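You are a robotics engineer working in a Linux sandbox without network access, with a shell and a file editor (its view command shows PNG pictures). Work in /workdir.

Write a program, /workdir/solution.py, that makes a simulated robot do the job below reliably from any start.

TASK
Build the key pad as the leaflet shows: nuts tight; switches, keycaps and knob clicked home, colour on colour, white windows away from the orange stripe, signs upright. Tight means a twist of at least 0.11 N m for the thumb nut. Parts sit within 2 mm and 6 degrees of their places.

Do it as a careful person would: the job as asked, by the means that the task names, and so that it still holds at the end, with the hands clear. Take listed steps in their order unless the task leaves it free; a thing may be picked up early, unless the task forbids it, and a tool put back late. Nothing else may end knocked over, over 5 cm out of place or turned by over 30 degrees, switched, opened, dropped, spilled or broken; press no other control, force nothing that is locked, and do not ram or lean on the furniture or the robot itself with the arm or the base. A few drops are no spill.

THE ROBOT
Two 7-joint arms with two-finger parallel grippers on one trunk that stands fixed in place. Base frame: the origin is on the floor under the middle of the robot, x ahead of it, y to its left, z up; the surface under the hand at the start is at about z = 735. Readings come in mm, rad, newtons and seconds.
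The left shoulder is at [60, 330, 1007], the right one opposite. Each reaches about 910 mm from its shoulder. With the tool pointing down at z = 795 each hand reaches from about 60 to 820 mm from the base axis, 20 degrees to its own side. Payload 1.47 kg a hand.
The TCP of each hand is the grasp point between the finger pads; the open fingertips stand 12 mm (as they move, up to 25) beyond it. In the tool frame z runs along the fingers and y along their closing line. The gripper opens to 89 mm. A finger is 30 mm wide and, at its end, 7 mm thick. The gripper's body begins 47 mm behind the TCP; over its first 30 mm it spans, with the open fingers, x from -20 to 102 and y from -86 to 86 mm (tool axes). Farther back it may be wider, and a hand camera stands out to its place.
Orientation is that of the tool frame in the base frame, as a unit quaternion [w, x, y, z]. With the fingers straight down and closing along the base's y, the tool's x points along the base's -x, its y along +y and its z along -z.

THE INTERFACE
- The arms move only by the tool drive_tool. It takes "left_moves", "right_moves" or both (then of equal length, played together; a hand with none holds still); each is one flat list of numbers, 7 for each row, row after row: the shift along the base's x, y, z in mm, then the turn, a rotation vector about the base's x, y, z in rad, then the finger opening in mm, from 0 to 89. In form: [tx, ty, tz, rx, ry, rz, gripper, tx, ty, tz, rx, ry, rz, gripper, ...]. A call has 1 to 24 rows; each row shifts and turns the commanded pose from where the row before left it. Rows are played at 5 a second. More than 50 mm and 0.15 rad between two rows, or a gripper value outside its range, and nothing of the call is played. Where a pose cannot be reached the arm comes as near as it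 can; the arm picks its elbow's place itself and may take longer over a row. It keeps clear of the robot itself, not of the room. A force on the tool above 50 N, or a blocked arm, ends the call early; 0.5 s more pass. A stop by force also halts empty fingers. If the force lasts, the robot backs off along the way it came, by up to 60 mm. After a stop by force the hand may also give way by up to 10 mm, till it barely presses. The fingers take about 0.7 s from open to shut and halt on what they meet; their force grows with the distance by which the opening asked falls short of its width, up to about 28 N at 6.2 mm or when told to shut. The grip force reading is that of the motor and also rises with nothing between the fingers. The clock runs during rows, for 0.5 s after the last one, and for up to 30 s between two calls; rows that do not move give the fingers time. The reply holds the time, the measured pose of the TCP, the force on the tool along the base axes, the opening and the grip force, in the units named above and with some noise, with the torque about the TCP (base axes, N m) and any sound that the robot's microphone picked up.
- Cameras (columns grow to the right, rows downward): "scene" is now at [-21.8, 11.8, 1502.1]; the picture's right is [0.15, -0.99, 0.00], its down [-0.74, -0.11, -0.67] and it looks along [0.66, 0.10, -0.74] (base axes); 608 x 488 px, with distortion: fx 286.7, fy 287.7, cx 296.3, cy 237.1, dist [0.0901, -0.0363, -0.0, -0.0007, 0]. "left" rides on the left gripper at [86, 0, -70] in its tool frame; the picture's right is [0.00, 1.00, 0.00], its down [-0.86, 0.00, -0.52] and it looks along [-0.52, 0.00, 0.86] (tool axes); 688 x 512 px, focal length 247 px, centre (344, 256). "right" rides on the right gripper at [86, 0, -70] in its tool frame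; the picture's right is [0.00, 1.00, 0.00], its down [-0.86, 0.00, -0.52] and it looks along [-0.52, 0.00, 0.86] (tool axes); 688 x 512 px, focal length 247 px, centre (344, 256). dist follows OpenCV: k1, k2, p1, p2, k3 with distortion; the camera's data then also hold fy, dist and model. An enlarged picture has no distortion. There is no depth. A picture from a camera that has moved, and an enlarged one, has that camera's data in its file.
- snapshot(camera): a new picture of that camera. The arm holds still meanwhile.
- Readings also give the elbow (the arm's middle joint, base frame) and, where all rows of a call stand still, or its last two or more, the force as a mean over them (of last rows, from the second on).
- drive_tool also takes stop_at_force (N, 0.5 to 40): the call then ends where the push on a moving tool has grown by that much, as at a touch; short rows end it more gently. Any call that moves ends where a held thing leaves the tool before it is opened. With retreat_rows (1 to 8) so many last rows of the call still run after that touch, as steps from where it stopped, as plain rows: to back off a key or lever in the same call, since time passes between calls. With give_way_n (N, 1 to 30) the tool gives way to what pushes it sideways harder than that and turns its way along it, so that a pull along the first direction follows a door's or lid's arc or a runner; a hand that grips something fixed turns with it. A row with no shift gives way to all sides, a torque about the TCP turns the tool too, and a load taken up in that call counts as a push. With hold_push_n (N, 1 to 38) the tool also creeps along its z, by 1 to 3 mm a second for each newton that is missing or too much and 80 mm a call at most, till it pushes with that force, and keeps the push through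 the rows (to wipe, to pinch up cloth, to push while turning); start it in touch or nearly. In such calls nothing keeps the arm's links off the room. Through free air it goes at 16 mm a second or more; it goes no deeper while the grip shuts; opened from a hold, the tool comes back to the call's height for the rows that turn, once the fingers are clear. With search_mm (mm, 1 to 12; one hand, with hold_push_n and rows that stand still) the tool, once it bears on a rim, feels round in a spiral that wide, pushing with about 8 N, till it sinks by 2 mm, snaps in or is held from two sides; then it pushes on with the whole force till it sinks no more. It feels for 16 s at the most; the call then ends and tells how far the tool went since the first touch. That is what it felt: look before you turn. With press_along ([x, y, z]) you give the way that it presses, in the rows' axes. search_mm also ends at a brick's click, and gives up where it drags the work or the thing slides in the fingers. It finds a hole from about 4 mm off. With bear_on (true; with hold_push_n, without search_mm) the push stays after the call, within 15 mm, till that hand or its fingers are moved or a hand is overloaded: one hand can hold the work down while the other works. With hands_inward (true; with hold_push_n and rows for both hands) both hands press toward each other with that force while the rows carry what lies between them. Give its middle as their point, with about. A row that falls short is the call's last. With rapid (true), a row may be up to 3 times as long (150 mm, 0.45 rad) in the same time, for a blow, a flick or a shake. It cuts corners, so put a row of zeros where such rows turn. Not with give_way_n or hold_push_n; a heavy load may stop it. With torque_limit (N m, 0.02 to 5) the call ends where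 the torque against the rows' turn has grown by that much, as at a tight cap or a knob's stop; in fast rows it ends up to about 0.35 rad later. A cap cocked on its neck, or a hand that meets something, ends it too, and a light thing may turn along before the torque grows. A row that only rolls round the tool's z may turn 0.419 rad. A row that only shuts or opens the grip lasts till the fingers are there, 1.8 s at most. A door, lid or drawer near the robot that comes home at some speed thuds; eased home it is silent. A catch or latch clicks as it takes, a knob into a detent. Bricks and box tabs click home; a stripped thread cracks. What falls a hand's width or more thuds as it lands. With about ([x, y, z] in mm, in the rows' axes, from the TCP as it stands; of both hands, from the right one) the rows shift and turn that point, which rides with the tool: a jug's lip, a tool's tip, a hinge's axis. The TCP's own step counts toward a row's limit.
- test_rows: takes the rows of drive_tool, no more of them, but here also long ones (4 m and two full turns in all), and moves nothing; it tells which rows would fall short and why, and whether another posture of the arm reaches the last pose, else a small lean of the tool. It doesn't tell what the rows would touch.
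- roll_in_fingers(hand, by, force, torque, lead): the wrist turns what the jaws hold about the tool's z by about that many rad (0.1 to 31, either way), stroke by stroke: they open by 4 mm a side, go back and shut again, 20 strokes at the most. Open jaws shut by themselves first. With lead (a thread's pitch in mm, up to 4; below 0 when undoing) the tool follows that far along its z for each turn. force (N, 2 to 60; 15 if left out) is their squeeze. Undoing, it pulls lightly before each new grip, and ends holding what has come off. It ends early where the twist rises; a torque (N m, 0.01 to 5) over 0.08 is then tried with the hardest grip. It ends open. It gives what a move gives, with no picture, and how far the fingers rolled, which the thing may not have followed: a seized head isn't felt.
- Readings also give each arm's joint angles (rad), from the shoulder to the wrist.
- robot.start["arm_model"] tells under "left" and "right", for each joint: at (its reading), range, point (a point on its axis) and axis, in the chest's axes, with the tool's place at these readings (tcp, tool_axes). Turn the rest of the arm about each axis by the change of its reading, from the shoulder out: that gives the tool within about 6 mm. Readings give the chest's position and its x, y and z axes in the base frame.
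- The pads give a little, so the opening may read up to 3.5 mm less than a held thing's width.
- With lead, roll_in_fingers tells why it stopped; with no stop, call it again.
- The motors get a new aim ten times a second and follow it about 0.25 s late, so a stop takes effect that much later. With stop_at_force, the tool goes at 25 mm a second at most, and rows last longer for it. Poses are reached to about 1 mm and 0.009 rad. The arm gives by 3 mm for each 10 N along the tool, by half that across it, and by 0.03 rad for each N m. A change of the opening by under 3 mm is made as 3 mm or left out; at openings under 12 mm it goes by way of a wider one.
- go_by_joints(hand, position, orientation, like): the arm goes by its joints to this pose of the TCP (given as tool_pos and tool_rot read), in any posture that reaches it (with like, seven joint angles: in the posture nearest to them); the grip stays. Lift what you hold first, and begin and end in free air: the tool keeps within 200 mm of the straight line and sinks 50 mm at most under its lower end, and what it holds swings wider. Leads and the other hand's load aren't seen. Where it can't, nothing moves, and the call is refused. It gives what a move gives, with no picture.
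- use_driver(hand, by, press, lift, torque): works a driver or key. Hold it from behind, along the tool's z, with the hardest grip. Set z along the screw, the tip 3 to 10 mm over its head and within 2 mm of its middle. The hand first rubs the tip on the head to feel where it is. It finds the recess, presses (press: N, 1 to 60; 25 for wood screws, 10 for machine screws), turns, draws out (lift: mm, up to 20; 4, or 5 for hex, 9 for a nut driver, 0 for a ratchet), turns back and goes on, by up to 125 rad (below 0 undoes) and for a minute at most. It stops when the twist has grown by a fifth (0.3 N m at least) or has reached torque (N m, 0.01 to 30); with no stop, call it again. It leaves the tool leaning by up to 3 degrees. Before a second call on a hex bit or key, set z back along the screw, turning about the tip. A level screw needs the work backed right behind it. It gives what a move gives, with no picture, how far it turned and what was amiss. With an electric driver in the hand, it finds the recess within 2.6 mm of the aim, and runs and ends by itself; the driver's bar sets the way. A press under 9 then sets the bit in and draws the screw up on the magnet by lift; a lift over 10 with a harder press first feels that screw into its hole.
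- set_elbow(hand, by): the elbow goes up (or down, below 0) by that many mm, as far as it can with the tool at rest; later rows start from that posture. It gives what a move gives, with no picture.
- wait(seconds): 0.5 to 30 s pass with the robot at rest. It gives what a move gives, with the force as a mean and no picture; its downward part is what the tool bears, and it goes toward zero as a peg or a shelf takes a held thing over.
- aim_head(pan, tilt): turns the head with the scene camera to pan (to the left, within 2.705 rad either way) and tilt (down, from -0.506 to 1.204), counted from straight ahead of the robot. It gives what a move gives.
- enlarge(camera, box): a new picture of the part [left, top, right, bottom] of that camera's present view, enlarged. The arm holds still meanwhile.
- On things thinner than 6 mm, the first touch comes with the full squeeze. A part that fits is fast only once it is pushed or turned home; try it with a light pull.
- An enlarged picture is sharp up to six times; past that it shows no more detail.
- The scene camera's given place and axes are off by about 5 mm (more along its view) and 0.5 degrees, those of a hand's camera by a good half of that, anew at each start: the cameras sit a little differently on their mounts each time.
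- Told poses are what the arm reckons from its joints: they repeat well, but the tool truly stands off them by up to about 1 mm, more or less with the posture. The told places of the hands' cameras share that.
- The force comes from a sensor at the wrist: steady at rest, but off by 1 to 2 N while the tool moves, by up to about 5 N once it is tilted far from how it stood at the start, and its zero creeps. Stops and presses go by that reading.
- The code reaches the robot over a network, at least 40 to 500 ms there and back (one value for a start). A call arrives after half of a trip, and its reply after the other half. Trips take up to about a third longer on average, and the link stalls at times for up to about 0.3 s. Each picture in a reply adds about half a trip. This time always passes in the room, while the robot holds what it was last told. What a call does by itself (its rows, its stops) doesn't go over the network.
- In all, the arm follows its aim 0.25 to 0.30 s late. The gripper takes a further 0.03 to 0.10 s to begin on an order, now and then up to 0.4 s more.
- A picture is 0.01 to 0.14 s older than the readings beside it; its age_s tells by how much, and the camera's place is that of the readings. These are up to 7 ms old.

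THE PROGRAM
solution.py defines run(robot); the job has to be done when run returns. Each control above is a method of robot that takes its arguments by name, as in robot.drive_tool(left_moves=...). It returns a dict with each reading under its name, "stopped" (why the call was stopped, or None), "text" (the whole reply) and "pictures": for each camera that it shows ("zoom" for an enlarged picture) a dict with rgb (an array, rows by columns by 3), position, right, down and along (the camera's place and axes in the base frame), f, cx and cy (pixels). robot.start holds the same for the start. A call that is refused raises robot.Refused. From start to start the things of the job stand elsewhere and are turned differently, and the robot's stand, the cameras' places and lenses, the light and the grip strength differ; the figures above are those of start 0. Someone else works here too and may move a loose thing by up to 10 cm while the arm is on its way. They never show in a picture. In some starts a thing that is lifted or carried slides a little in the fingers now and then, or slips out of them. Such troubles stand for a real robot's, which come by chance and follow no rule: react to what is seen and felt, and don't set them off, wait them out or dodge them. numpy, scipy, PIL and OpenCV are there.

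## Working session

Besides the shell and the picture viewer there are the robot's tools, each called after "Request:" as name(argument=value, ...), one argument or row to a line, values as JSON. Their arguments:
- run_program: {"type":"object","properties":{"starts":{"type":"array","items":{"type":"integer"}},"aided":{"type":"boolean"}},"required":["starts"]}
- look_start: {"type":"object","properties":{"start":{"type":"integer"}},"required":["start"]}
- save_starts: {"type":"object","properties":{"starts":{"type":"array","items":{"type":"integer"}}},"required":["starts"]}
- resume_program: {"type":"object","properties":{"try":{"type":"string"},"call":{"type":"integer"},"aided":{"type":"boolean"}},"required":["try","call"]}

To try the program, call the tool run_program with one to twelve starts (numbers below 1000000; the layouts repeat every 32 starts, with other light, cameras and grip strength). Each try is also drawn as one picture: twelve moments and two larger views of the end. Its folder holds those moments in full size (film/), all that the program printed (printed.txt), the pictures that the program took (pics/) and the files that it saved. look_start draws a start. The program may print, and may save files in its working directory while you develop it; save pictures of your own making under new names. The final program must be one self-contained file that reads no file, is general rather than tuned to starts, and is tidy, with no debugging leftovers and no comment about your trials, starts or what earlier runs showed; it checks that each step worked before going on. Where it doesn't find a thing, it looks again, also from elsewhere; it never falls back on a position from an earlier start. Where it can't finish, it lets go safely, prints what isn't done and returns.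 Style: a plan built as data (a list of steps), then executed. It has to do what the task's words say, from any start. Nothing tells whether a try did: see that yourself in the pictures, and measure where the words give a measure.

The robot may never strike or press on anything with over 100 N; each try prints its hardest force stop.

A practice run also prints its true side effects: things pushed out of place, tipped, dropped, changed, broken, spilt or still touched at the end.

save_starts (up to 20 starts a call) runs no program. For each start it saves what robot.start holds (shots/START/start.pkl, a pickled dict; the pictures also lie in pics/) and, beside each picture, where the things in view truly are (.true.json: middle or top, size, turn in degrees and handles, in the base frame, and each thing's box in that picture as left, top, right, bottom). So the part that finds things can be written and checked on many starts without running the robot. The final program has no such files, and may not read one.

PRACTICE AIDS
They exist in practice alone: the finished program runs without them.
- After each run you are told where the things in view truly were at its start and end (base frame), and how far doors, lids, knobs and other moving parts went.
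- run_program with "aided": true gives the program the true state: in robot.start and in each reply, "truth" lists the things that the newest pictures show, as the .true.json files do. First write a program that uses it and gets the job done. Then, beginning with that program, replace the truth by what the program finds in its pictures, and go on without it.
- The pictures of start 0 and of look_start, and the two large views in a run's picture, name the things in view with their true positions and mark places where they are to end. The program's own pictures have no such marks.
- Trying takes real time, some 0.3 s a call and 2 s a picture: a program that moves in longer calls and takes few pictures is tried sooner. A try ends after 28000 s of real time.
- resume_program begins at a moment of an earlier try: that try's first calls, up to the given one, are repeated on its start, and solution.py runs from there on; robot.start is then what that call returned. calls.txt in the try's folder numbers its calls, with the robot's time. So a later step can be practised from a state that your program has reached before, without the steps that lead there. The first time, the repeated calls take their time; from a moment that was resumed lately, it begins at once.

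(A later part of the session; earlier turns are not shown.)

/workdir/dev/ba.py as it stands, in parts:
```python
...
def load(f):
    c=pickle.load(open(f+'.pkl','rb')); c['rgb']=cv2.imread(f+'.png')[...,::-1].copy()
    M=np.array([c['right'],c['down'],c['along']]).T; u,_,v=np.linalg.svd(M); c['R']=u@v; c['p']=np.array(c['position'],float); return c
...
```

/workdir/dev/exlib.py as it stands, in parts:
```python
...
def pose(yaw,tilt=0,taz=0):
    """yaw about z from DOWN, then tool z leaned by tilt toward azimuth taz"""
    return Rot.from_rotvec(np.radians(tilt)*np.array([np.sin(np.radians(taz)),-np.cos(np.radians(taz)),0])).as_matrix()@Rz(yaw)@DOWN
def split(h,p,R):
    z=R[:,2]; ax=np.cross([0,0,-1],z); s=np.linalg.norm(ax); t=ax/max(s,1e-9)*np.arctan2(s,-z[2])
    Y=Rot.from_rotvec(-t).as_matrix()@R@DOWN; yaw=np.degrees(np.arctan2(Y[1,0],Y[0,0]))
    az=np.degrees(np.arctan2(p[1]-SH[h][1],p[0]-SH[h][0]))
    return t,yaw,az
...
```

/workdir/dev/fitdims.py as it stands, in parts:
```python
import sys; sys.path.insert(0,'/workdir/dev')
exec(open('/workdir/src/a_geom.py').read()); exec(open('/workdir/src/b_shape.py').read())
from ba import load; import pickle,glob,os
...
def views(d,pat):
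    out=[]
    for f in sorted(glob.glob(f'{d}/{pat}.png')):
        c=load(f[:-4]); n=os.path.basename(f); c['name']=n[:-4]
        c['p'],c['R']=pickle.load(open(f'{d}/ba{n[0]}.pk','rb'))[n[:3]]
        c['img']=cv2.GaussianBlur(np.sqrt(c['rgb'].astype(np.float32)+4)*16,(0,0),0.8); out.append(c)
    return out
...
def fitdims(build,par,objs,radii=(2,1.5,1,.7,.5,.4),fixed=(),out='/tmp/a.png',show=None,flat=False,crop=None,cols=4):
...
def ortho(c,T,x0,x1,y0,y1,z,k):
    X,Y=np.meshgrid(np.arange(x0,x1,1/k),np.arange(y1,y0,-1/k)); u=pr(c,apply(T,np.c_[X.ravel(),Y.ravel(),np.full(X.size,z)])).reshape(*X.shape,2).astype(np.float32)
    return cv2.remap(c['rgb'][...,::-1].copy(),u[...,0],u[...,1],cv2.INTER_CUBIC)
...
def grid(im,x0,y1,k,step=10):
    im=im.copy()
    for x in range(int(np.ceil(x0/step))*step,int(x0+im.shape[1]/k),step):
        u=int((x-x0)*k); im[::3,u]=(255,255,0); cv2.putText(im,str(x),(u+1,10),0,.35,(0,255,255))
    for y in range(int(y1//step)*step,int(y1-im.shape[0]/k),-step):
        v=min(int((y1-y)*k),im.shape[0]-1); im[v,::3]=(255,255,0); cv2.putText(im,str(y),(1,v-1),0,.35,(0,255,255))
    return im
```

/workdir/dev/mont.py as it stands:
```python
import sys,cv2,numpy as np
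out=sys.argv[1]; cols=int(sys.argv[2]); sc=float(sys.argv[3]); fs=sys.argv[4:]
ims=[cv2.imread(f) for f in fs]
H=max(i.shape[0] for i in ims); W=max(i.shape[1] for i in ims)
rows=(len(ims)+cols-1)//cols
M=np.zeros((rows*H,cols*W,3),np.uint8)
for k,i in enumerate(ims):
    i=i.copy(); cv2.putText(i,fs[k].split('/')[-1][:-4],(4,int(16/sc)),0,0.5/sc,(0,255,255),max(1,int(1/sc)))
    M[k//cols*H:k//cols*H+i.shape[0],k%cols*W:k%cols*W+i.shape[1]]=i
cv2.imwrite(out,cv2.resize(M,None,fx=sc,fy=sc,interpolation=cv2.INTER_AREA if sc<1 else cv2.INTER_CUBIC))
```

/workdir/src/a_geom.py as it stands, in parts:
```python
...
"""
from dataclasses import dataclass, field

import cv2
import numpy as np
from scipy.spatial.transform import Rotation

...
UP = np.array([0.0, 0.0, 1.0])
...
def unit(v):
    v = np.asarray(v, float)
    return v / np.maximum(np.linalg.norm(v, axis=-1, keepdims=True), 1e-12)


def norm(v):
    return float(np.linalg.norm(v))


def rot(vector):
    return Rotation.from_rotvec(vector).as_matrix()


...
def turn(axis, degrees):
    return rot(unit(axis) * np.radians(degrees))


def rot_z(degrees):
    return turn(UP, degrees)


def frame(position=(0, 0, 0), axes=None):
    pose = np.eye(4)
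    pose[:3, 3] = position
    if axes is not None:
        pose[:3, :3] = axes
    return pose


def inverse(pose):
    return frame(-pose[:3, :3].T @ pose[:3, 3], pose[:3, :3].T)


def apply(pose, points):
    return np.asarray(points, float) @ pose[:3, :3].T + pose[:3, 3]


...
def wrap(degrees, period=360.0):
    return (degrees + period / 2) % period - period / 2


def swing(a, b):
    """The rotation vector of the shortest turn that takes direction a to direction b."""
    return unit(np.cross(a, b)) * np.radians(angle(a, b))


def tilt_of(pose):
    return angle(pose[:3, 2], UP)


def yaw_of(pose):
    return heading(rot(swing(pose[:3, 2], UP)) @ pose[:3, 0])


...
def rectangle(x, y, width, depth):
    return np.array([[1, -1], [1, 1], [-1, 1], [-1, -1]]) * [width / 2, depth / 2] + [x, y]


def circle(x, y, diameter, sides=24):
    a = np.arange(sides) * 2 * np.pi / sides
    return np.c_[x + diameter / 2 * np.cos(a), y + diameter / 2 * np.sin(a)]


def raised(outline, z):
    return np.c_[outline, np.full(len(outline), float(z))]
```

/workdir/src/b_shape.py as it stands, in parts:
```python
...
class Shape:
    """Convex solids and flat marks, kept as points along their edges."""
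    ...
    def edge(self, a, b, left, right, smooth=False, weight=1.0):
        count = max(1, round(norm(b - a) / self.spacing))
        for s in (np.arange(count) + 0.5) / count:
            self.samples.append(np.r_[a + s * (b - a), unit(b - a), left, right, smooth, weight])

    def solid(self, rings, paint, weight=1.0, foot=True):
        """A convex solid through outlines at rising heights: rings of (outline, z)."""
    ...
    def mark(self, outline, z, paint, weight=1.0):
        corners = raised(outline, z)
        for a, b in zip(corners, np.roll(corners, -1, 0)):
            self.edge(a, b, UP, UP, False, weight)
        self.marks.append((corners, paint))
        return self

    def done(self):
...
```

View /tmp/a.png

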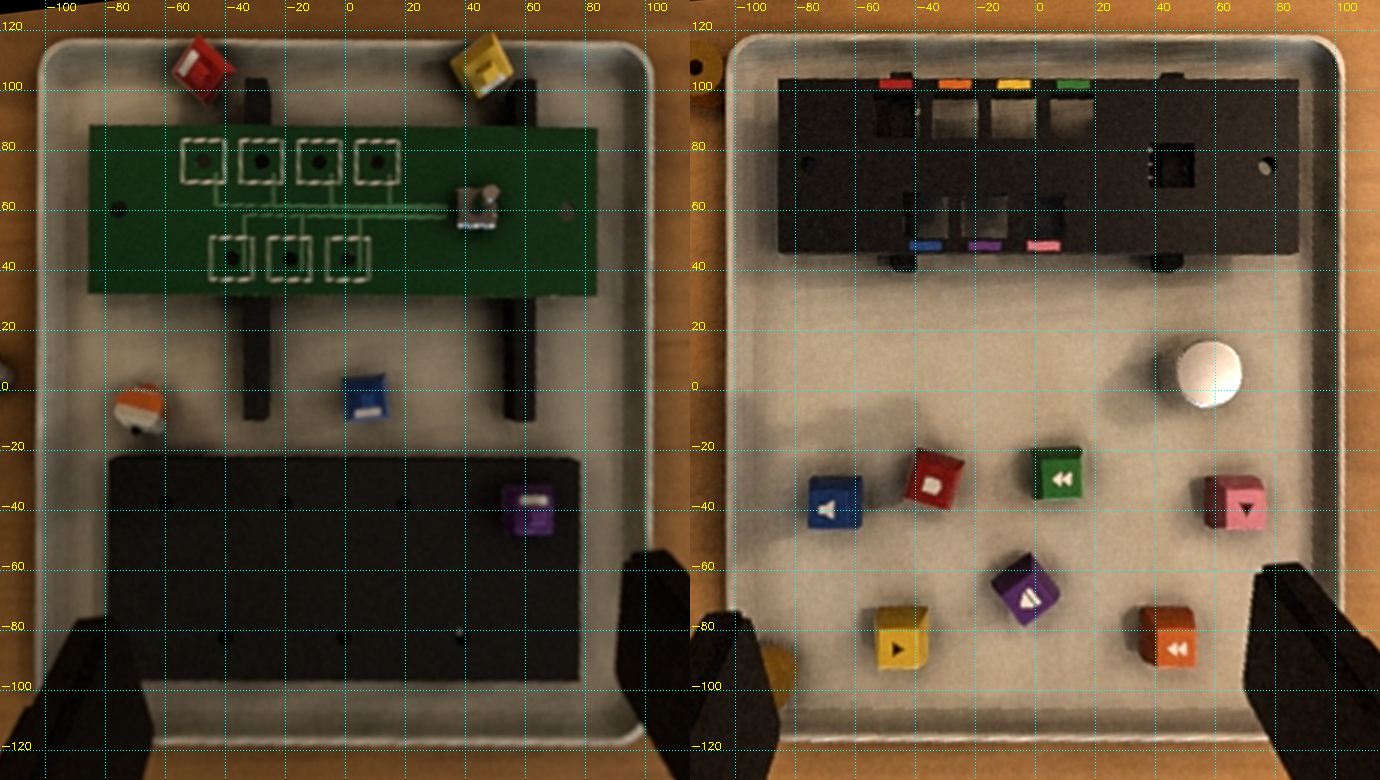

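```bash
cd /workdir; cat > /tmp/t.py <<'E'
exec(open('/workdir/dev/fitdims.py').read())
d='runs/007_start0'
TL=frame([684,379,735],rot_z(-97)); TR=frame([644,-97,735],rot_z(-95))
def rim(s,w,dd,h,t):
    for a,b in((w,dd),(w-2*t,dd-2*t)):
        for sg in(-1,1):
            s.edge(np.array([sg*a/2,-100,h]),np.array([sg*a/2,100,h]),UP,UP); s.edge(np.array([-85,sg*b/2,h]),np.array([85,sg*b/2,h]),UP,UP)
def left(w,dd,h,t,fw,fd,fy,fh,r1,r2,rw,ry,rl,rh,hx,hy1,hy2,hd):
    s=Shape(3); rim(s,w,dd,h,t)
    s.solid([(rectangle(0,fy,fw,fd),4),(rectangle(0,fy,fw,fd),fh)],0)
    for r in(r1,r2): s.solid([(rectangle(r,ry,rw,rl),4),(rectangle(r,ry,rw,rl),rh)],0)
    s.solid([(rectangle(-1,60,170,58),16),(rectangle(-1,60,170,58),17.6)],0,weight=0)
    for x,y in [(k*hx,hy1) for k in(-1.5,-.5,.5)]+[(k*hx,hy2) for k in(-1,0,1)]: s.mark(circle(x,y,hd,12),fh,0)
    return s.done()
fitdims(left,dict(w=206,dd=236,h=16,t=2.2,fw=158,fd=76,fy=-60,fh=13,r1=-30,r2=58,rw=8,ry=47,rl=114,rh=16,hx=40,hy1=-38,hy2=-83,hd=4.5),[(TL,views(d,'L1[1-5][ab]'))],radii=(3,2,1.5,1,.8),flat=True,show=[2,3,9],cols=3,out='/tmp/b.png')
def right(w,dd,h,t,r1,r2,rw,ry,rl,rh):
    s=Shape(3); rim(s,w,dd,h,t)
    for r in(r1,r2): s.solid([(rectangle(r,ry,rw,rl),4),(rectangle(r,ry,rw,rl),rh)],0)
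    s.solid([(rectangle(0,73,170,58),16),(rectangle(0,73,170,58),21)],0,weight=0)
    return s.done()
fitdims(right,dict(w=206,dd=236,h=16,t=2.2,r1=-44,r2=44,rw=8,ry=73,rl=66,rh=16),[(TR,views(d,'R0[0-5]a'))],radii=(3,2,1.5,1,.8),flat=True,fixed=('rh',),show=[0,1,2],cols=3,out='/tmp/c.png')
E
rm -f /tmp/a.png; python3 /tmp/t.py; python3 dev/mont.py /tmp/a.png 1 0.7 /tmp/b.png /tmp/c.png
```

```text
{'w': 208.77, 'dd': 238.56, 'h': 11.82, 't': 2.77, 'fw': 159.01, 'fd': 74.55, 'fy': -59.99, 'fh': 12.43, 'r1': -30.06, 'r2': 59.56, 'rw': 7.45, 'ry': 47.52, 'rl': 113.68, 'rh': 15.21, 'hx': 39.93, 'hy1': -37.65, 'hy2': -82.53, 'hd': 4.7}
[683.19 379.01 736.57] tilt 0.0 yaw -97.26
{'w': 209.08, 'dd': 239.05, 'h': 11.04, 't': 2.58, 'r1': -45.19, 'r2': 44.24, 'rw': 7.29, 'ry': 71.95, 'rl': 63.48, 'rh': 16.0}
[644.57 -96.92 737.7 ] tilt 0.0 yaw -95.03
```

View /tmp/a.png

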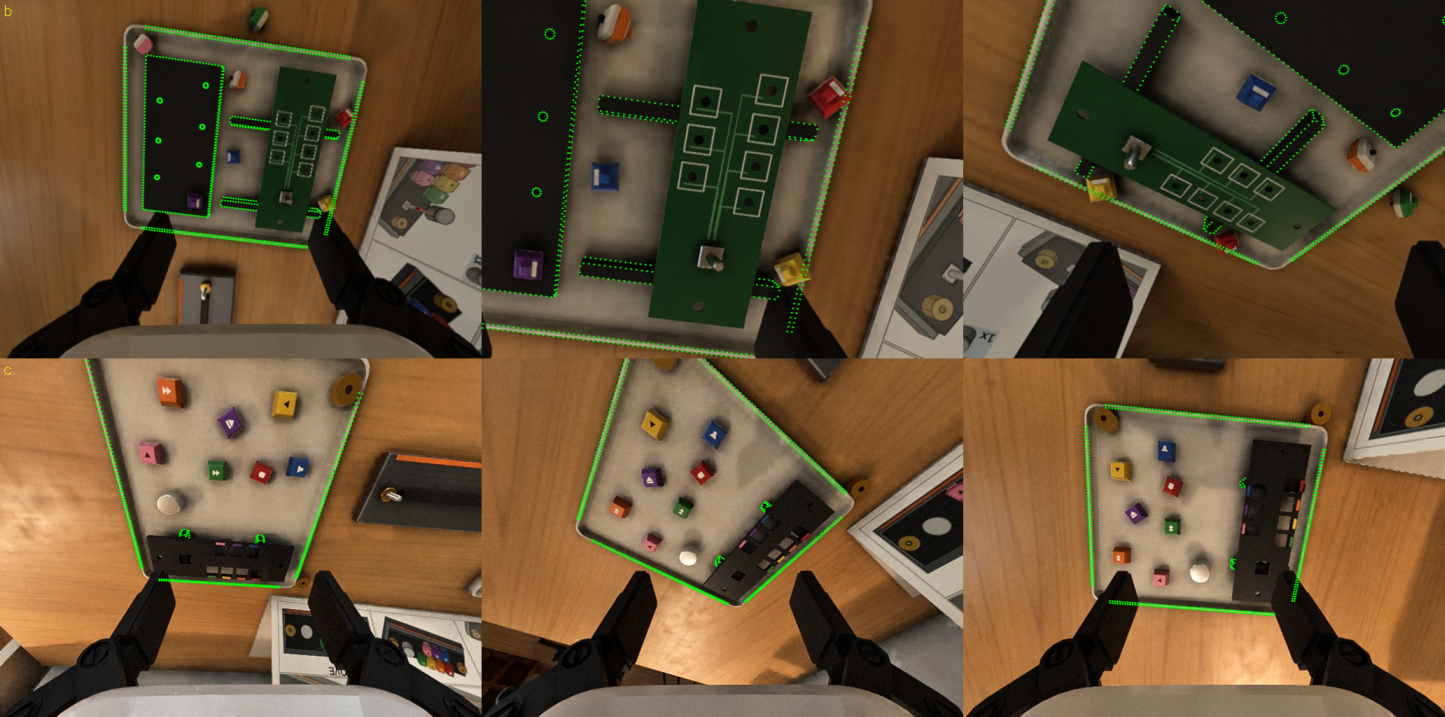

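```bash
cd /workdir
python3 - <<'E'
import pickle,numpy as np
st=pickle.load(open('/workdir/shots/0/start.pkl','rb')); print(st.keys()); print(st['arm_model']['left']); print(st['arm_model']['right']['range'])
E
cat > src/b_shape.py <<'E'
# ---------------------------------------------------------------- shapes

def sphere_points(count):
    z = 1 - (2 * np.arange(count) + 1) / count
    a = np.arange(count) * np.pi * (3 - np.sqrt(5))
    return np.c_[np.sqrt(1 - z * z) * np.cos(a), np.sqrt(1 - z * z) * np.sin(a), z]


ASPECTS = sphere_points(800)
ASPECT_TREE = cKDTree(ASPECTS)
PAINTS = ["nothing", "any", "table", "light", "dark", "steel", "brass", "board",
          "red", "orange", "yellow", "green", "blue", "purple", "pink"]


def pierce(planes, starts, ways):
    """Where along the rays they enter and leave a convex solid."""
    room = planes[:, 3] - starts @ planes[:, :3].T
    rate = ways @ planes[:, :3].T
    rate = np.where(np.abs(rate) < 1e-9, 1e-9, rate)
    return np.where(rate < 0, room / rate, -np.inf).max(-1), np.where(rate > 0, room / rate, np.inf).min(-1)


class Shape:
    """A thing as painted convex solids, with points along the edges that a camera can see."""

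    def __init__(self, spacing):
        self.spacing = spacing
        self.samples = []   # point, tangent, the normals of both faces, smooth, weight
        self.solids = []    # corners, planes, paint, flat

    def edge(self, a, b, left, right, smooth, weight):
        count = max(1, round(norm(b - a) / self.spacing))
        for s in (np.arange(count) + 0.5) / count:
            self.samples.append(np.r_[a + s * (b - a), unit(b - a), left, right, smooth, weight])

    def solid(self, rings, paint, weight=1.0, flat=False):
        """Adds the convex solid through outlines at rising heights, given as (outline, z)."""
        rings = [raised(outline, z) for outline, z in rings]
        sides = len(rings[0])
        walls = [unit(np.cross(np.roll(low, -1, 0) - low, high - low)) for low, high in zip(rings, rings[1:])]
        faces = [np.tile(-UP, (sides, 1))] + walls + [np.tile(UP, (sides, 1))]
        for k, i in product(range(len(rings)), range(sides if weight else 0)):
            corner, following = rings[k][i], rings[k][(i + 1) % sides]
            if not flat:
                self.edge(corner, following, faces[k][i], faces[k + 1][i], False, weight)
            elif k:
                self.edge(corner, following, UP, UP, False, weight)
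            if k < len(walls) and not flat:
                self.edge(corner, rings[k + 1][i], walls[k][i], walls[k][i - 1], sides > 8, weight)
        planes = [np.c_[wall, np.sum(wall * ring, 1)] for wall, ring in zip(walls, rings)]
        planes += [[np.r_[-UP, -rings[0][0, 2]]], [np.r_[UP, rings[-1][0, 2]]]]
        self.solids.append((np.vstack(rings), np.vstack(planes), PAINTS.index(paint), flat))
        return self

    def slab(self, outline, low, high, paint, weight=1.0):
        return self.solid([(outline, low), (outline, high)], paint, weight)

    def block(self, rings, paint, at=(0, 0), weight=1.0):
        return self.solid([(rectangle(*at, size, size), z) for size, z in rings], paint, weight)

    def barrel(self, rings, paint, at=(0, 0), sides=24, weight=1.0):
        return self.solid([(circle(*at, size, sides), z) for size, z in rings], paint, weight)

    def mark(self, outline, z, paint, weight=1.0):
        return self.solid([(outline, z - 0.02), (outline, z + 0.02)], paint, weight, flat=True)

    def add(self, other, pose):
        axes = pose[:3, :3].T
        for s in other.samples:
            self.samples.append(np.r_[apply(pose, s[:3]), (s[3:12].reshape(3, 3) @ axes).ravel(), s[12:]])
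        for corners, planes, paint, flat in other.solids:
            normals = planes[:, :3] @ axes
            self.solids.append((apply(pose, corners), np.c_[normals, planes[:, 3] + normals @ pose[:3, 3]], paint, flat))
        return self

    def done(self):
        s = np.array(self.samples).reshape(-1, 14)
        self.points, self.tangents, self.left, self.right = s[:, 0:3], s[:, 3:6], s[:, 6:9], s[:, 9:12]
        self.smooth, self.weights = s[:, 12] > 0, s[:, 13]
        self.corners = np.vstack([solid[0] for solid in self.solids])
        self.middle = (self.corners.min(0) + self.corners.max(0)) / 2
        self.radius = np.linalg.norm(self.corners - self.middle, axis=1).max()
        self.aspects = {}
        return self

    def cast(self, starts, way):
        """How far along parallel rays the first surface lies, and its paint."""
        depth, paints = np.full(len(starts), np.inf), np.zeros(len(starts), int)
        for _, planes, paint, _ in self.solids:
            enter, leave = pierce(planes, starts, way)
            hit = (enter < leave) & (enter <= depth + 1e-6)
            depth[hit], paints[hit] = enter[hit], paint
        return depth, paints

    def aspect(self, index):
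        """Evenly spread points of the surface seen from one of the ASPECTS, and their paints."""
        if index not in self.aspects:
            across = sphere_points(1)[:0] if False else SUNFLOWER * self.radius
            starts = self.middle + across @ rot(swing(UP, ASPECTS[index])).T
            depth, paints = self.cast(starts, -ASPECTS[index])
            self.aspects[index] = starts - np.outer(np.where(paints > 0, depth, 0), ASPECTS[index]), paints
        return self.aspects[index]

    def hides(self, points, eye):
        hidden = np.zeros(len(points), bool)
        for _, planes, _, flat in self.solids:
            if not flat:
                enter, leave = pierce(planes - [0, 0, 0, 0.06], points, eye - points)
                hidden |= np.maximum(enter, 0) < np.minimum(leave, 1)
        return hidden

    def seen_edges(self, eye):
        sight = unit(eye - self.points)
        a, b = np.sum(sight * self.left, 1), np.sum(sight * self.right, 1)
        facing = np.where(self.smooth, (a > 0) != (b > 0), np.maximum(a, b) > 0.02)
        index = np.flatnonzero(facing & (np.abs(np.sum(sight * self.tangents, 1)) < 0.94))
        return index[~self.hides(self.points[index], eye)]


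E
python3 - <<'E'
s=open('/workdir/src/b_shape.py').read()
s=s.replace("            across = sphere_points(1)[:0] if False else SUNFLOWER * self.radius\n            starts = self.middle + across @ rot","            starts = self.middle + self.radius * DISC @ rot")
s=s.replace('''def sphere_points(count):
    z = 1 - (2 * np.arange(count) + 1) / count
    a = np.arange(count) * np.pi * (3 - np.sqrt(5))
    return np.c_[np.sqrt(1 - z * z) * np.cos(a), np.sqrt(1 - z * z) * np.sin(a), z]


ASPECTS = sphere_points(800)
''','''def spiral(radii, heights):
    a = np.arange(len(radii)) * np.pi * (3 - np.sqrt(5))
    return np.c_[radii * np.cos(a), radii * np.sin(a), heights]


def sphere(count):
    z = 1 - (2 * np.arange(count) + 1) / count
    return spiral(np.sqrt(1 - z * z), z)


DISC = spiral(np.sqrt((np.arange(300) + 0.5) / 300), np.zeros(300))
ASPECTS = sphere(800)
''')
open('/workdir/src/b_shape.py','w').write(s)
s=open('/workdir/src/a_geom.py').read()
s=s.replace("from dataclasses import dataclass, field\n","from dataclasses import dataclass, field\nfrom functools import lru_cache\nfrom itertools import product\n").replace("from scipy.spatial.transform","from scipy.spatial import cKDTree\nfrom scipy.spatial.transform")
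open('/workdir/src/a_geom.py','w').write(s)
E
rm -f /tmp/a.png; python3 dev/mont.py /tmp/a.png 4 0.5 runs/009_start1/R0?cap_*.png runs/010_start13/R0?cap_{purple,blue,red}*.png runs/007_start0/R0[01]knob.png; ls runs/*/R0?cap_pink* runs/*/R0?cap_purple*
```

```text
dict_keys(['stopped', 'text', 'time_s', 'left_tool_pos', 'left_tool_rot', 'left_wrist_force', 'left_ft_torque', 'left_gripper_width', 'left_grasp_force', 'left_joint angles', 'left_elbow', 'right_tool_pos', 'right_tool_rot', 'right_wrist_force', 'right_ft_torque', 'right_gripper_width', 'right_grasp_force', 'right_joint angles', 'right_elbow', 'chest position', 'chest axes', 'head pan, tilt', 'pictures', 'arm_model'])
{'at': [0.83566, -0.40439, -0.21729, 2.04448, -0.08552, 1.494, -2.49914], 'range': [[-3.05433, 3.05433], [-2.02458, 2.05949], [-3.05433, 3.05433], [-0.05236, 3.15905], [-3.05433, 3.05433], [-1.65806, 3.10669], [-3.05433, 3.05433]], 'point': [[60.0, 330.0, 0.0], [60.0, 330.0, 0.0], [-17.3, 415.5, 269.4], [22.7, 388.1, 289.5], [304.9, 185.3, 340.0], [304.9, 185.3, 340.0], [365.7, 139.9, 242.9]], 'axis': [[0.0, 0.0, -1.0], [0.7418, 0.6706, 0.0], [0.2638, -0.2918, -0.9194], [0.5914, 0.8019, -0.0848], [-0.7984, 0.5971, 0.0776], [0.5989, 0.8008, 0.0004], [0.0004, -0.0008, 1.0]], 'slides': [False, False, False, False, False, False, False], 'tcp': [365.7, 140.0, 93.1], 'tool_axes': [[-1.0, -0.0003, 0.0004], [-0.0003, 1.0, 0.0008], [-0.0004, 0.0008, -1.0]]}
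[[-3.05433, 3.05433], [-2.02458, 2.05949], [-3.05433, 3.05433], [-0.05236, 3.15905], [-3.05433, 3.05433], [-1.65806, 3.10669], [-3.05433, 3.05433]][ WARN:0@0.053] global loadsave.cpp:275 findDecoder imread_('runs/010_start13/R0?cap_purple*.png'): can't open/read file: check file path/integrity
Traceback (most recent call last):
  File "/workdir/dev/mont.py", line 4, in <module>
    H=max(i.shape[0] for i in ims); W=max(i.shape[1] for i in ims)
  File "/workdir/dev/mont.py", line 4, in <genexpr>
    H=max(i.shape[0] for i in ims); W=max(i.shape[1] for i in ims)
          ^^^^^^^
AttributeError: 'NoneType' object has no attribute 'shape'
ls: cannot access 'runs/*/R0?cap_pink*': No such file or directory
ls: cannot access 'runs/*/R0?cap_purple*': No such file or directory
```

View /tmp/a.png

```text
The path /tmp/a.png does not exist. Please provide a valid path.
```

```bash
cd /workdir; cat > /tmp/t.py <<'E'
import json
exec(open('/workdir/dev/fitdims.py').read().replace("exec(open('/workdir/src/b_shape.py').read())",""))
ims=[]
def one(c,p,yaw):
    T=frame([p[0],p[1],p[2]-6],rot_z(yaw)); im=ortho(c,T,-8,8,-8,8,12.2,20)
    im=cv2.normalize(im,None,0,255,cv2.NORM_MINMAX); return grid(im,-8,8,20,2)
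for d in('runs/009_start1',):
    T=json.load(open(d+'/truth.json'))
    for c in views(d,'R0?cap_*'):
        col=c['name'][7:-1]
        if col=='thumb': continue
        t=[t for t in T if t['name']==col+' keycap'][0]; ims.append(one(c,t['centre'],t['yaw']))
d='runs/007_start0'
for n in('R03b','R02b'):
    c=views(d,n)[0]; print(c['f'])
    ims.append(one(c,[598,-162,745],-95)); ims.append(one(c,[575,-88,745],32))
ims+=[ims[0]*0]*(-len(ims)%4); cv2.imwrite('/tmp/a.png',np.vstack([np.hstack(ims[k:k+4]) for k in range(0,len(ims),4)]))
E
rm -f /tmp/a.png; python3 /tmp/t.py
```

```text
494.7
494.7
```

View /tmp/a.png

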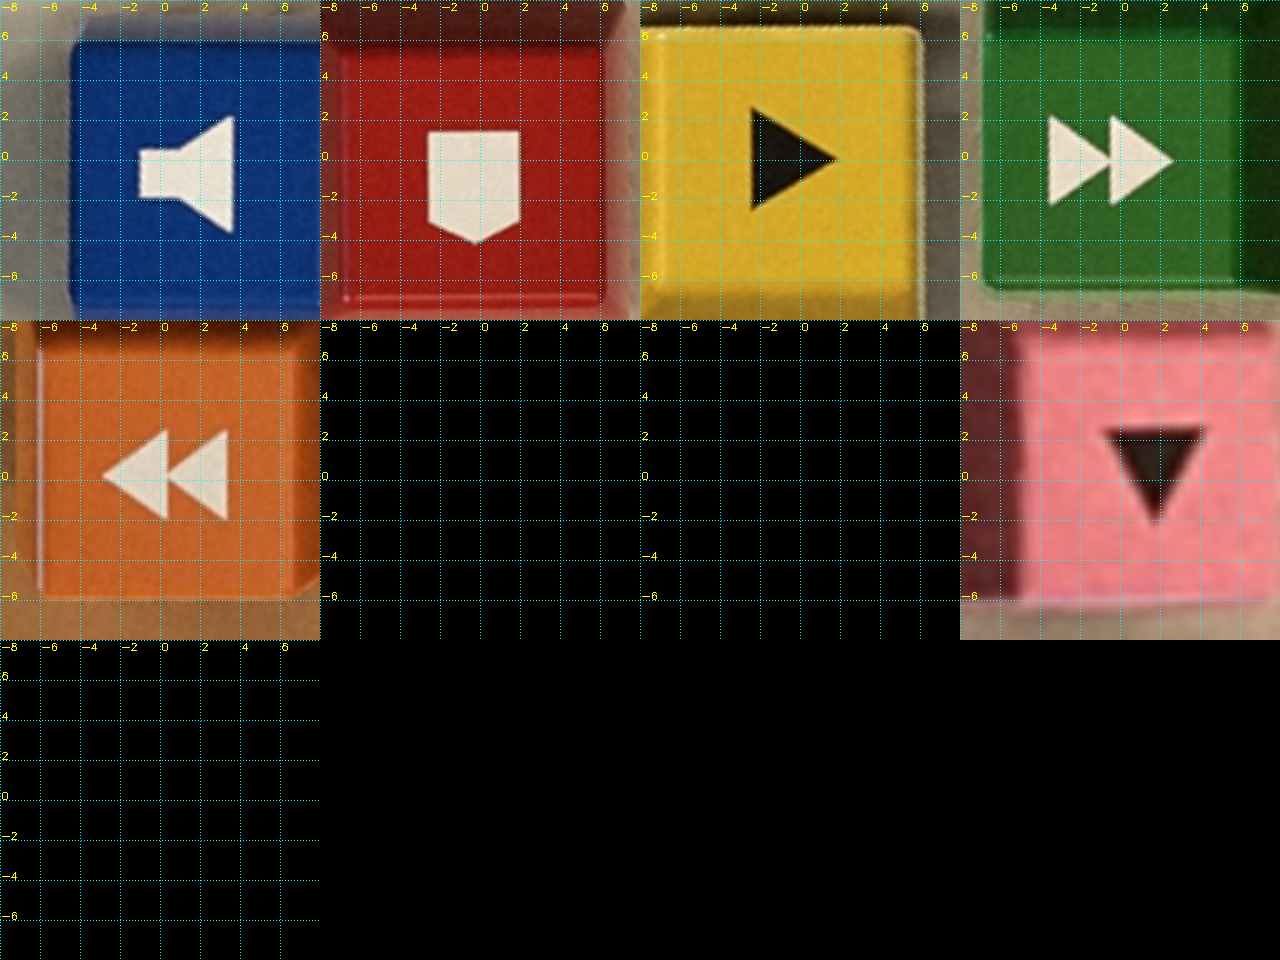

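```bash
cd /workdir; cat > src/c_models.py <<'E'
# ---------------------------------------------------------------- the parts
# A part's x runs along the pad and its y away from the orange stripe. Its z counts from its foot,
# a switch's from its flange.

PITCH = 19.05
KEYS = {"green": (-46 + 3 * PITCH, 16), "yellow": (-46 + 2 * PITCH, 16), "orange": (-46 + PITCH, 16),
        "red": (-46, 16), "pink": (-46 + 2.5 * PITCH, -16), "purple": (-46 + 1.5 * PITCH, -16),
        "blue": (-46 + 0.5 * PITCH, -16)}
STUDS = [(-74, 0), (74, 0)]
SHAFT = (43, 0)
FOAM_HOLES = [(x, -37.5) for x in (-60, -20, 20, 60)] + [(x, -82.5) for x in (-40, 0, 40)]
FOAM_TOP, TRAY_FLOOR = 14.0, 4.0
BOARD_SEAT, PLATE_SEAT, PLATE_TOP, CAP_SEAT, KNOB_SEAT = 19.9, 21.5, 26.4, 32.5, 29.0
SIGNS = {
    "red": ("light", [[(-2.25, -2.4), (0, -3.55), (2.25, -2.4), (2.25, 2.1), (-2.25, 2.1)]]),
    "orange": ("light", [[(0, -2.2), (0, 2.2), (-3.1, 0)], [(3.1, -2.2), (3.1, 2.2), (0, 0)]]),
    "yellow": ("dark", [[(-1.85, -2.55), (2.4, 0), (-1.85, 2.55)]]),
    "green": ("light", [[(-3.1, -2.2), (0, 0), (-3.1, 2.2)], [(0, -2.2), (3.1, 0), (0, 2.2)]]),
    "blue": ("light", [[(-2.9, -1.2), (-0.95, -1.2), (-0.95, 1.2), (-2.9, 1.2)],
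                       [(-0.95, -1.2), (1.8, -2.9), (1.8, 2.9), (-0.95, 1.2)]]),
    "purple": ("light", [[(-2.7, -0.5), (2.7, -0.5), (0, 2.9)], [(-2.7, -2.5), (2.7, -2.5), (2.7, -1.3), (-2.7, -1.3)]]),
    "pink": ("dark", [[(-2.55, 2.05), (0, -2.7), (2.55, 2.05)]]),
}


def switch_shape(colour):
    s = Shape(0.8)
    s.barrel([(2.1, -7.65), (3.7, -6.25), (3.7, -4.5)], "dark", sides=12)
    s.block([(11.0, -4.5), (13.82, -2.6), (13.82, 0)], "light")
    s.block([(15.65, 0), (11.38, 6.38)], colour)
    s.block([(5.7, 6.38), (5.7, 9.1), (3.5, 10.3)], colour, weight=0.6)
    return s.mark(rectangle(0, 4.46, 8.2, 2.33), 6.38, "light").done()


def cap_shape(colour):
    s = Shape(0.8).block([(17.6, 0), (12.9, 12.2)], colour)
    paint, outlines = SIGNS[colour]
    for outline in outlines:
        s.mark(np.array(outline), 12.2, paint, weight=0.5)
    return s.done()


def nut_shape():
    s = Shape(1.2).barrel([(12, 0), (12, 3)], "brass", weight=0.3).barrel([(18.8, 3), (18.8, 12)], "brass")
    return s.mark(circle(0, 0, 5.7), 12, "dark").done()


def knob_shape():
    return Shape(1.4).barrel([(21.6, 0), (21.6, 17.4)], "steel").done()


def board_shape():
    s = Shape(2.0).slab(rectangle(0, 0, 168, 56), 0, 1.6, "board")
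    for x, y in KEYS.values():
        s.mark(rectangle(x, y, 14.8, 14.8), 1.6, "light", 0.5).mark(rectangle(x, y, 13.2, 13.2), 1.6, "board", 0.5)
        s.mark(circle(x, y, 5, 12), 1.6, "any", 0.5)
    for stud in STUDS:
        s.mark(circle(*stud, 6, 16), 1.6, "any")
    s.block([(12, 1.6), (12, 4.3)], "steel", SHAFT)
    return s.barrel([(6, 4.3), (6, 20.3), (4.2, 21.6)], "steel", SHAFT, 16).done()


def plate_shape():
    s = Shape(2.0).slab(rectangle(0, 0, 168, 56), 0, 4.9, "dark")
    for colour, (x, y) in KEYS.items():
        s.mark(rectangle(x, y, 14.4, 14.4), 4.9, "any", 0.4)
        s.mark(rectangle(x, np.sign(y) * 26.05, 10.4, 2.8), 4.9, colour, 2.0)
    for stud in STUDS:
        s.mark(circle(*stud, 5.8, 16), 4.9, "any", 0.5)
    return s.mark(rectangle(*SHAFT, 14.4, 14.4), 4.9, "any", 0.4).done()


def base_shape():
    s = Shape(2.5).slab(rectangle(0, 0, 175.5, 71.8), 0, 14.4, "dark", 0.4)
    s.mark(rectangle(0, -32.8, 160.3, 4.4), 14.4, "orange", 1.5).slab(rectangle(0, 0, 120, 9), 14.4, BOARD_SEAT, "dark")
    for stud in STUDS:
        s.barrel([(13.7, 14.4), (13.7, BOARD_SEAT)], "brass", stud)
        s.barrel([(5.1, BOARD_SEAT), (5.1, 32.3), (3.2, 34.2)], "steel", stud, 16)
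    return s.done()


def tray_shape(rails, foam):
    s = Shape(5.0).slab(rectangle(0, 0, 202, 232), 0, TRAY_FLOOR, "light", 0)
    for sx, sy in product((-1, 1), repeat=2):
        s.slab(rectangle(96 * sx, 111 * sy, 0, 0) + rectangle(1.5 * sx, 1.5 * sy, 3, 16) @ rot_z(-45 * sx * sy)[:2, :2], 0, 13, "light", 0)
    for side in (-1, 1):
        s.slab(rectangle(102.6 * side, 0, 3, 218), 0, 13, "light").slab(rectangle(0, 117.6 * side, 188, 3), 0, 13, "light")
    for rail in rails:
        s.slab(rectangle(*rail), TRAY_FLOOR, 16, "dark")
    if foam:
        s.slab(rectangle(0, -60, 159.3, 74.8), TRAY_FLOOR, FOAM_TOP, "dark")
        for hole in FOAM_HOLES:
            s.mark(circle(*hole, 4.7, 12), FOAM_TOP, "any", 0.5)
    return s.done()


def leaflet_shape():
    sheet = Shape(8.0).slab(rectangle(0, 148.5, 420, 297), -3, 0, "light")
    return Shape(8.0).add(sheet, frame((0, 0, 3), turn((1, 0, 0), 60.5))).done()


E
cat > src/d_view.py <<'E'
# ---------------------------------------------------------------- pictures

class View:
    """A picture with the camera's true place, and with what the hand covers masked out."""

    def __init__(self, picture, pose, covers=()):
        self.rgb, self.pose, self.eye = picture["rgb"], pose, pose[:3, 3]
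        self.f, self.centre = picture["f"], np.array([picture["cx"], picture["cy"]]) - 0.5
        self.size = np.array(self.rgb.shape[1::-1])
        self.tone = cv2.GaussianBlur(np.sqrt(self.rgb.astype(np.float32) + 4) * 16, (0, 0), 0.9)
        self.clear = np.zeros(self.rgb.shape[:2], np.uint8)
        self.clear[3:-3, 3:-3] = 1
        for corners in covers:
            outline = np.clip(self.project(corners), -1e5, 1e5).astype(np.int32)
            cv2.fillConvexPoly(self.clear, cv2.convexHull(outline), 0)

    def project(self, points):
        local = (points - self.eye) @ self.pose[:3, :3]
        return local[..., :2] / np.maximum(local[..., 2:], 1.0) * self.f + self.centre

    def ray(self, pixel):
        return unit(self.pose[:3, :3] @ np.r_[(pixel - self.centre) / self.f, 1])

    def scale(self, point):
        """Pixels to the mm at a point."""
        return self.f / max((point - self.eye) @ self.pose[:3, 2], 1.0)

    def cells(self, pixels):
        cell = np.clip(np.rint(pixels), 0, self.size - 1).astype(int)
        return cell[..., 1], cell[..., 0]

    def sees(self, points):
        return self.clear[self.cells(self.project(points))] > 0

    def trace(self, shape, pose, reach, slip):
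        """The picture's edges within reach (mm) of the shape's: points, pixels, normals, strengths."""
        index = shape.seen_edges(apply(inverse(pose), self.eye))
        index = index[self.sees(apply(pose, shape.points[index]))]
        points = apply(pose, shape.points[index])
        if len(index) < 4:
            return index[:0], np.zeros((0, 2)), np.zeros((0, 2)), np.zeros(0)
        scale, pixels = self.scale(points.mean(0)), self.project(points)
        along = unit(self.project(points + 0.01 * shape.tangents[index] @ pose[:3, :3].T) - pixels)
        normals, pixels = along[:, ::-1] * [1, -1], pixels + slip * scale
        span = max(2, round(reach * scale))
        steps = np.arange(-span - 2, span + 3)
        grid = (pixels[:, None, None] + normals[:, None, None] * steps[:, None, None]
                + along[:, None, None] * np.array([[-1.5], [0], [1.5]])).reshape(len(index), -1, 2).astype(np.float32)
        tones = cv2.remap(self.tone, grid, None, cv2.INTER_LINEAR, borderMode=cv2.BORDER_REPLICATE)
        tones = tones.reshape(len(index), len(steps), 3, 3)
        rise = np.linalg.norm((tones[:, 2:] - tones[:, :-2]).mean(2), axis=2)
        before, here, after = rise[:, :-2], rise[:, 1:-1], rise[:, 2:]
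        peaks = (here >= before) & (here > after) & (here > 4)
        best = np.where(peaks, np.sqrt(here) * np.exp(-(steps[2:-2] / span) ** 2), 0).argmax(1)
        pick = np.arange(len(index)), best
        bend = np.minimum(before[pick] - 2 * here[pick] + after[pick], -1e-6)
        offset = steps[best + 2] + np.clip(0.5 * (before[pick] - after[pick]) / bend, -1, 1)
        return index, pixels + normals * offset[:, None], normals, np.minimum(here[pick] / 15, 1) * peaks[pick]


# ---------------------------------------------------------------- fitting

FREE = (10, 10, 10, 30, 30, 30)
FLAT = (10, 10, 1.0, 0.3, 0.3, 30)


def nudged(pose, step, pivot):
    """The pose shifted by step[:3] and turned by step[3:] about one of its own points."""
    axes = rot(step[3:]) @ pose[:3, :3]
    return frame(apply(pose, pivot) + step[:3] - axes @ pivot, axes)


def refine(shape, pose, views, reaches, leeway=FREE, axes=np.eye(3)):
    """Fits a pose to the edges in the views. Gives the pose and the share of its edges that were found.

    leeway tells how far it may stray along (mm) and about (degrees) the given axes. Each view may
    slip a little on its own, as the arm's readings do.
    """
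    count = len(views)
    prior = np.eye(6 + 2 * count) / np.r_[leeway[:3], np.radians(leeway[3:]), [0.4 if count > 1 else 1e-3] * 2 * count][:, None]
    prior[:6, :6] = prior[:6, :6] @ np.kron(np.eye(2), axes.T)
    state, start, found, total = np.zeros(len(prior)), pose, 0.0, 0.0
    for reach in reaches:
        traces = [view.trace(shape, pose, reach, state[6 + 2 * k:8 + 2 * k]) for k, view in enumerate(views)]
        for _ in range(3):
            lhs = prior.T @ prior
            rhs, found, total = -lhs @ state, 0.0, 0.0
            for k, (view, (index, pixels, normals, strengths)) in enumerate(zip(views, traces)):
                if len(index) == 0:
                    continue
                points = apply(pose, shape.points[index])
                scale, now = view.scale(points.mean(0)), view.project(points)
                miss = np.sum((pixels - now) / scale * normals, 1) - normals @ state[6 + 2 * k:8 + 2 * k]
                pull = np.c_[normals, -np.sum(normals * (now - view.centre), 1) / view.f] @ view.pose[:3, :3].T
                pull *= (view.f / scale / ((points - view.eye) @ view.pose[:3, 2]))[:, None]
                rows = np.zeros((len(index), len(state)))
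                rows[:, :3], rows[:, 3:6] = pull, np.cross(points - apply(pose, shape.middle), pull)
                rows[:, 6 + 2 * k:8 + 2 * k] = normals
                noise = np.hypot(0.15, 0.6 / scale)
                trust = shape.weights[index] * strengths
                weights = trust / (1 + (miss / max(reach / 3, noise)) ** 2) ** 2 / (2 * noise) ** 2
                lhs, rhs = lhs + rows.T @ (rows * weights[:, None]), rhs + rows.T @ (weights * miss)
                found += trust @ np.exp(-0.5 * (miss / (1.5 * noise)) ** 2)
                total += shape.weights[index].sum()
            state += np.linalg.solve(lhs, rhs)
            pose = nudged(start, state[:6], shape.middle)
    return pose, found / max(total, 12.0)


E
cat > dev/core.py <<'E'
import sys,glob,os,pickle,json,time; sys.path.insert(0,'/workdir/dev')
for _f in sorted(glob.glob('/workdir/src/[a-z]_*.py')): exec(compile(open(_f).read(),_f,'exec'))
from ba import load as _load
np.set_printoptions(precision=2,suppress=True,linewidth=170)
def q2R(q): return Rotation.from_quat([q[1],q[2],q[3],q[0]]).as_matrix()
CAM=frame((85.85,0,-70.14),np.array([[0,1,0],[-.856,0,-.517],[-.517,0,.856]]).T)
def dviews(d,pat,ba=True):
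    out=[]
    for f in sorted(glob.glob(f'{d}/{pat}.png')):
        c=_load(f[:-4]); n=os.path.basename(f); p,R=c['p'],c['R']
        if ba: p,R=pickle.load(open(f'{d}/ba{n[0]}.pk','rb'))[n[:3]]
        P=frame(p,R); cov=[apply(P@inverse(CAM),x) for x in hand_covers(c['tool'][2])] if 'hand_covers' in globals() else ()
        v=View(c,P,cov); v.name=n[:-4]; v.hand=c.get('hand'); out.append(v)
    return out
def draw(v,shape,pose,crop=None,size=240,text=None,im=None):
    idx=shape.seen_edges(apply(inverse(pose),v.eye)); X=apply(pose,shape.points[idx]); u=v.project(X)[v.sees(X)]
    im=v.rgb[...,::-1].copy() if im is None else im
    if crop:
        m=v.project(apply(pose,shape.middle)); r=crop*v.scale(apply(pose,shape.middle)); z=size/2/r
        im=cv2.warpAffine(im,np.array([[z,0,size/2-z*m[0]],[0,z,size/2-z*m[1]]]),(size,size),flags=cv2.INTER_CUBIC); u=(u-m)*z+size/2
    for q in u: cv2.circle(im,tuple((q*16).astype(int)),11,(0,255,0),-1,cv2.LINE_AA,4)
    if text: cv2.putText(im,text,(3,13),0,.42,(0,0,0),3); cv2.putText(im,text,(3,13),0,.42,(0,255,255),1)
    return im
def sheet(ims,cols,out='/tmp/a.png'):
    ims=list(ims)+[ims[0]*0]*(-len(ims)%cols); cv2.imwrite(out,np.vstack([np.hstack(ims[k:k+cols]) for k in range(0,len(ims),cols)]))
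DATA=sorted(glob.glob('/workdir/runs/009_*')+glob.glob('/workdir/runs/010_*'),key=lambda d:int(d.split('start')[1]))
def pose_str(T): return f'{T[:3,3].round(1)} tilt {tilt_of(T):.1f} yaw {yaw_of(T):.1f}'
E
cat > /tmp/t.py <<'E'
exec(open('/workdir/dev/core.py').read())
import matplotlib
E
cat > /tmp/t.py <<'E'
exec(open('/workdir/dev/core.py').read())
S={c+' keycap':cap_shape(c) for c in KEYS}; S.update({'thumb nut':nut_shape(),'key pad base':base_shape(),'circuit board':board_shape(),'switch plate':plate_shape()})
rows=[]; ims=[]
for di,d in enumerate(DATA):
    V=dviews(d,'[LR]0[0-3]t?')+dviews(d,'R0[23]cap*'); t0=time.time()
    for t in json.load(open(d+'/truth.json')):
        if t['name'] not in S or t['tilt']>1: continue
        s=S[t['name']]; T=frame([*t['centre'][:2],t['foot_top_z'][0]],rot_z(t['yaw'])); W=[v for v in V if v.sees(apply(T,s.middle))]
        T2,sc=refine(s,T,W,(2,1.2,.8,.6))
        if di in(0,7): print(t['name'],len(W),round(sc,2),(T2[:3,3]-T[:3,3]).round(1),round(tilt_of(T2),1),round(wrap(yaw_of(T2)-t['yaw']),1))
        if di==0 and W: ims.append(draw(W[-1],s,T2,s.radius*1.2,270,t['name']))
        for v in W:
            if 'cap' in v.name and (t['name'].split()[0] not in v.name): continue
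            i=ASPECT_TREE.query(unit(apply(inverse(T2),v.eye)-s.middle))[1]; P,pa=s.aspect(i); X=apply(T2,P); ok=v.sees(X)
            col=cv2.blur(v.rgb,(3,3))[v.cells(v.project(X))]
            for p,c in zip(pa[ok],col[ok]):
                if p>1: rows.append((di,v.hand=='left',p,*c))
    print(d,time.time()-t0)
np.save('/tmp/cols.npy',np.array(rows,float)); sheet(ims,5)
E
rm -f /tmp/a.png; python3 /tmp/t.py
```

```text
key pad base 4 0.72 [-0.5 -0.5 -0.3] 1.2 -0.3
switch plate 6 0.73 [ 0.4 -0.7 -3.8] 2.1 -0.3
thumb nut 8 0.88 [-0.3 -0.7 -1.7] 0.5 14.6
thumb nut 7 0.79 [-0.2 -1.5 -1.2] 0.4 13.7
red keycap 6 0.71 [-0.4 -0.6 -2.6] 1.6 0.7
orange keycap 5 0.69 [ 0.2 -0.2 -0.2] 0.4 0.6
yellow keycap 5 0.88 [ 0.  -0.9  1.3] 2.4 0.6
green keycap 6 0.84 [-0.1 -0.5  1.3] 0.8 -0.2
blue keycap 7 0.8 [-0.3 -1.7 -0.5] 0.9 -0.1
/workdir/runs/009_start1 0.3638761043548584
/workdir/runs/009_start2 0.34253835678100586
/workdir/runs/009_start4 0.3253440856933594
/workdir/runs/009_start5 0.33813953399658203
/workdir/runs/010_start6 0.2927734851837158
/workdir/runs/010_start10 0.3164846897125244
/workdir/runs/010_start13 0.3083357810974121
key pad base 5 0.7 [-0.5 -0.3 -1.9] 2.6 0.0
circuit board 3 0.79 [ 0.7 -0.5  0.4] 1.5 0.2
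switch plate 3 0.84 [ 0.4 -0.8 -3.1] 0.7 0.1
thumb nut 6 0.8 [-0.5 -0.1 -1.8] 0.6 -5.1
thumb nut 6 0.71 [-0.5  0.  -2. ] 0.9 -5.0
red keycap 3 0.76 [0.3 0.8 1.8] 0.9 0.1
orange keycap 4 0.81 [ 0.3  0.4 -0.3] 1.3 -0.6
yellow keycap 3 0.67 [-0.6 -0.1 -0.6] 3.2 0.6
green keycap 4 0.69 [0.6 1.3 0.9] 1.3 0.1
blue keycap 4 0.78 [0.4 0.2 1.4] 1.2 -0.1
/workdir/runs/010_start14 0.28118062019348145
/workdir/runs/010_start15 0.3174760341644287
```

View /tmp/a.png

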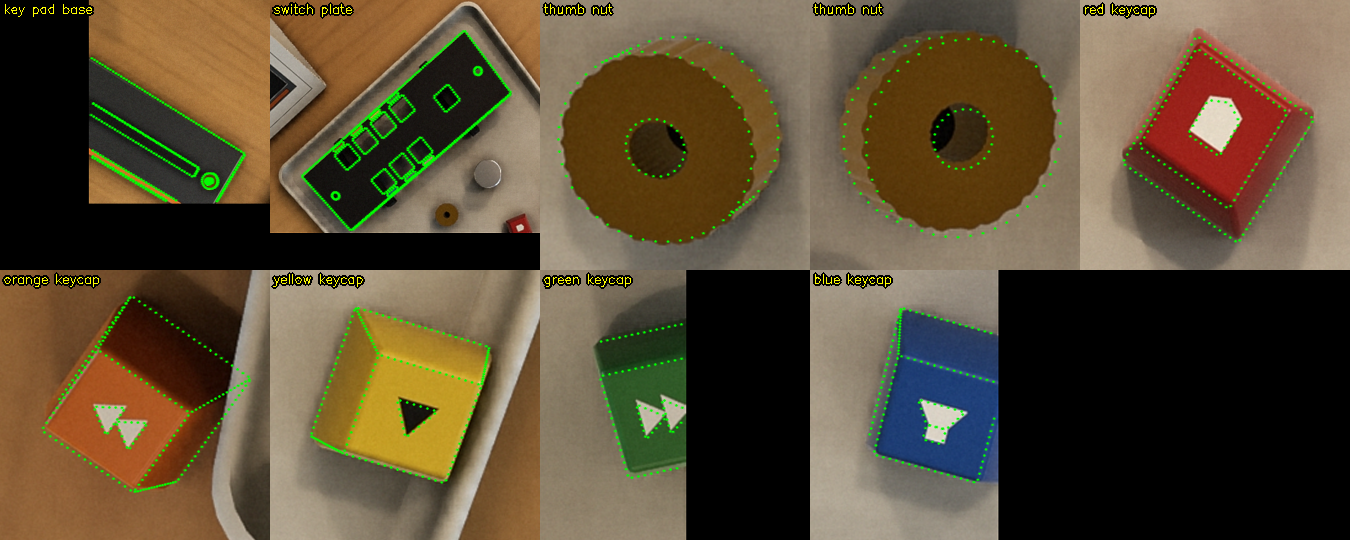

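```bash
cd /workdir; rm -f /tmp/a.png; python3 dev/mont.py /tmp/a.png 2 1 runs/009_start1/GL89_1.png runs/009_start1/GL24.png runs/010_start13/GR89_-1.png runs/010_start13/GR24.png
```

```text
(no output)
```

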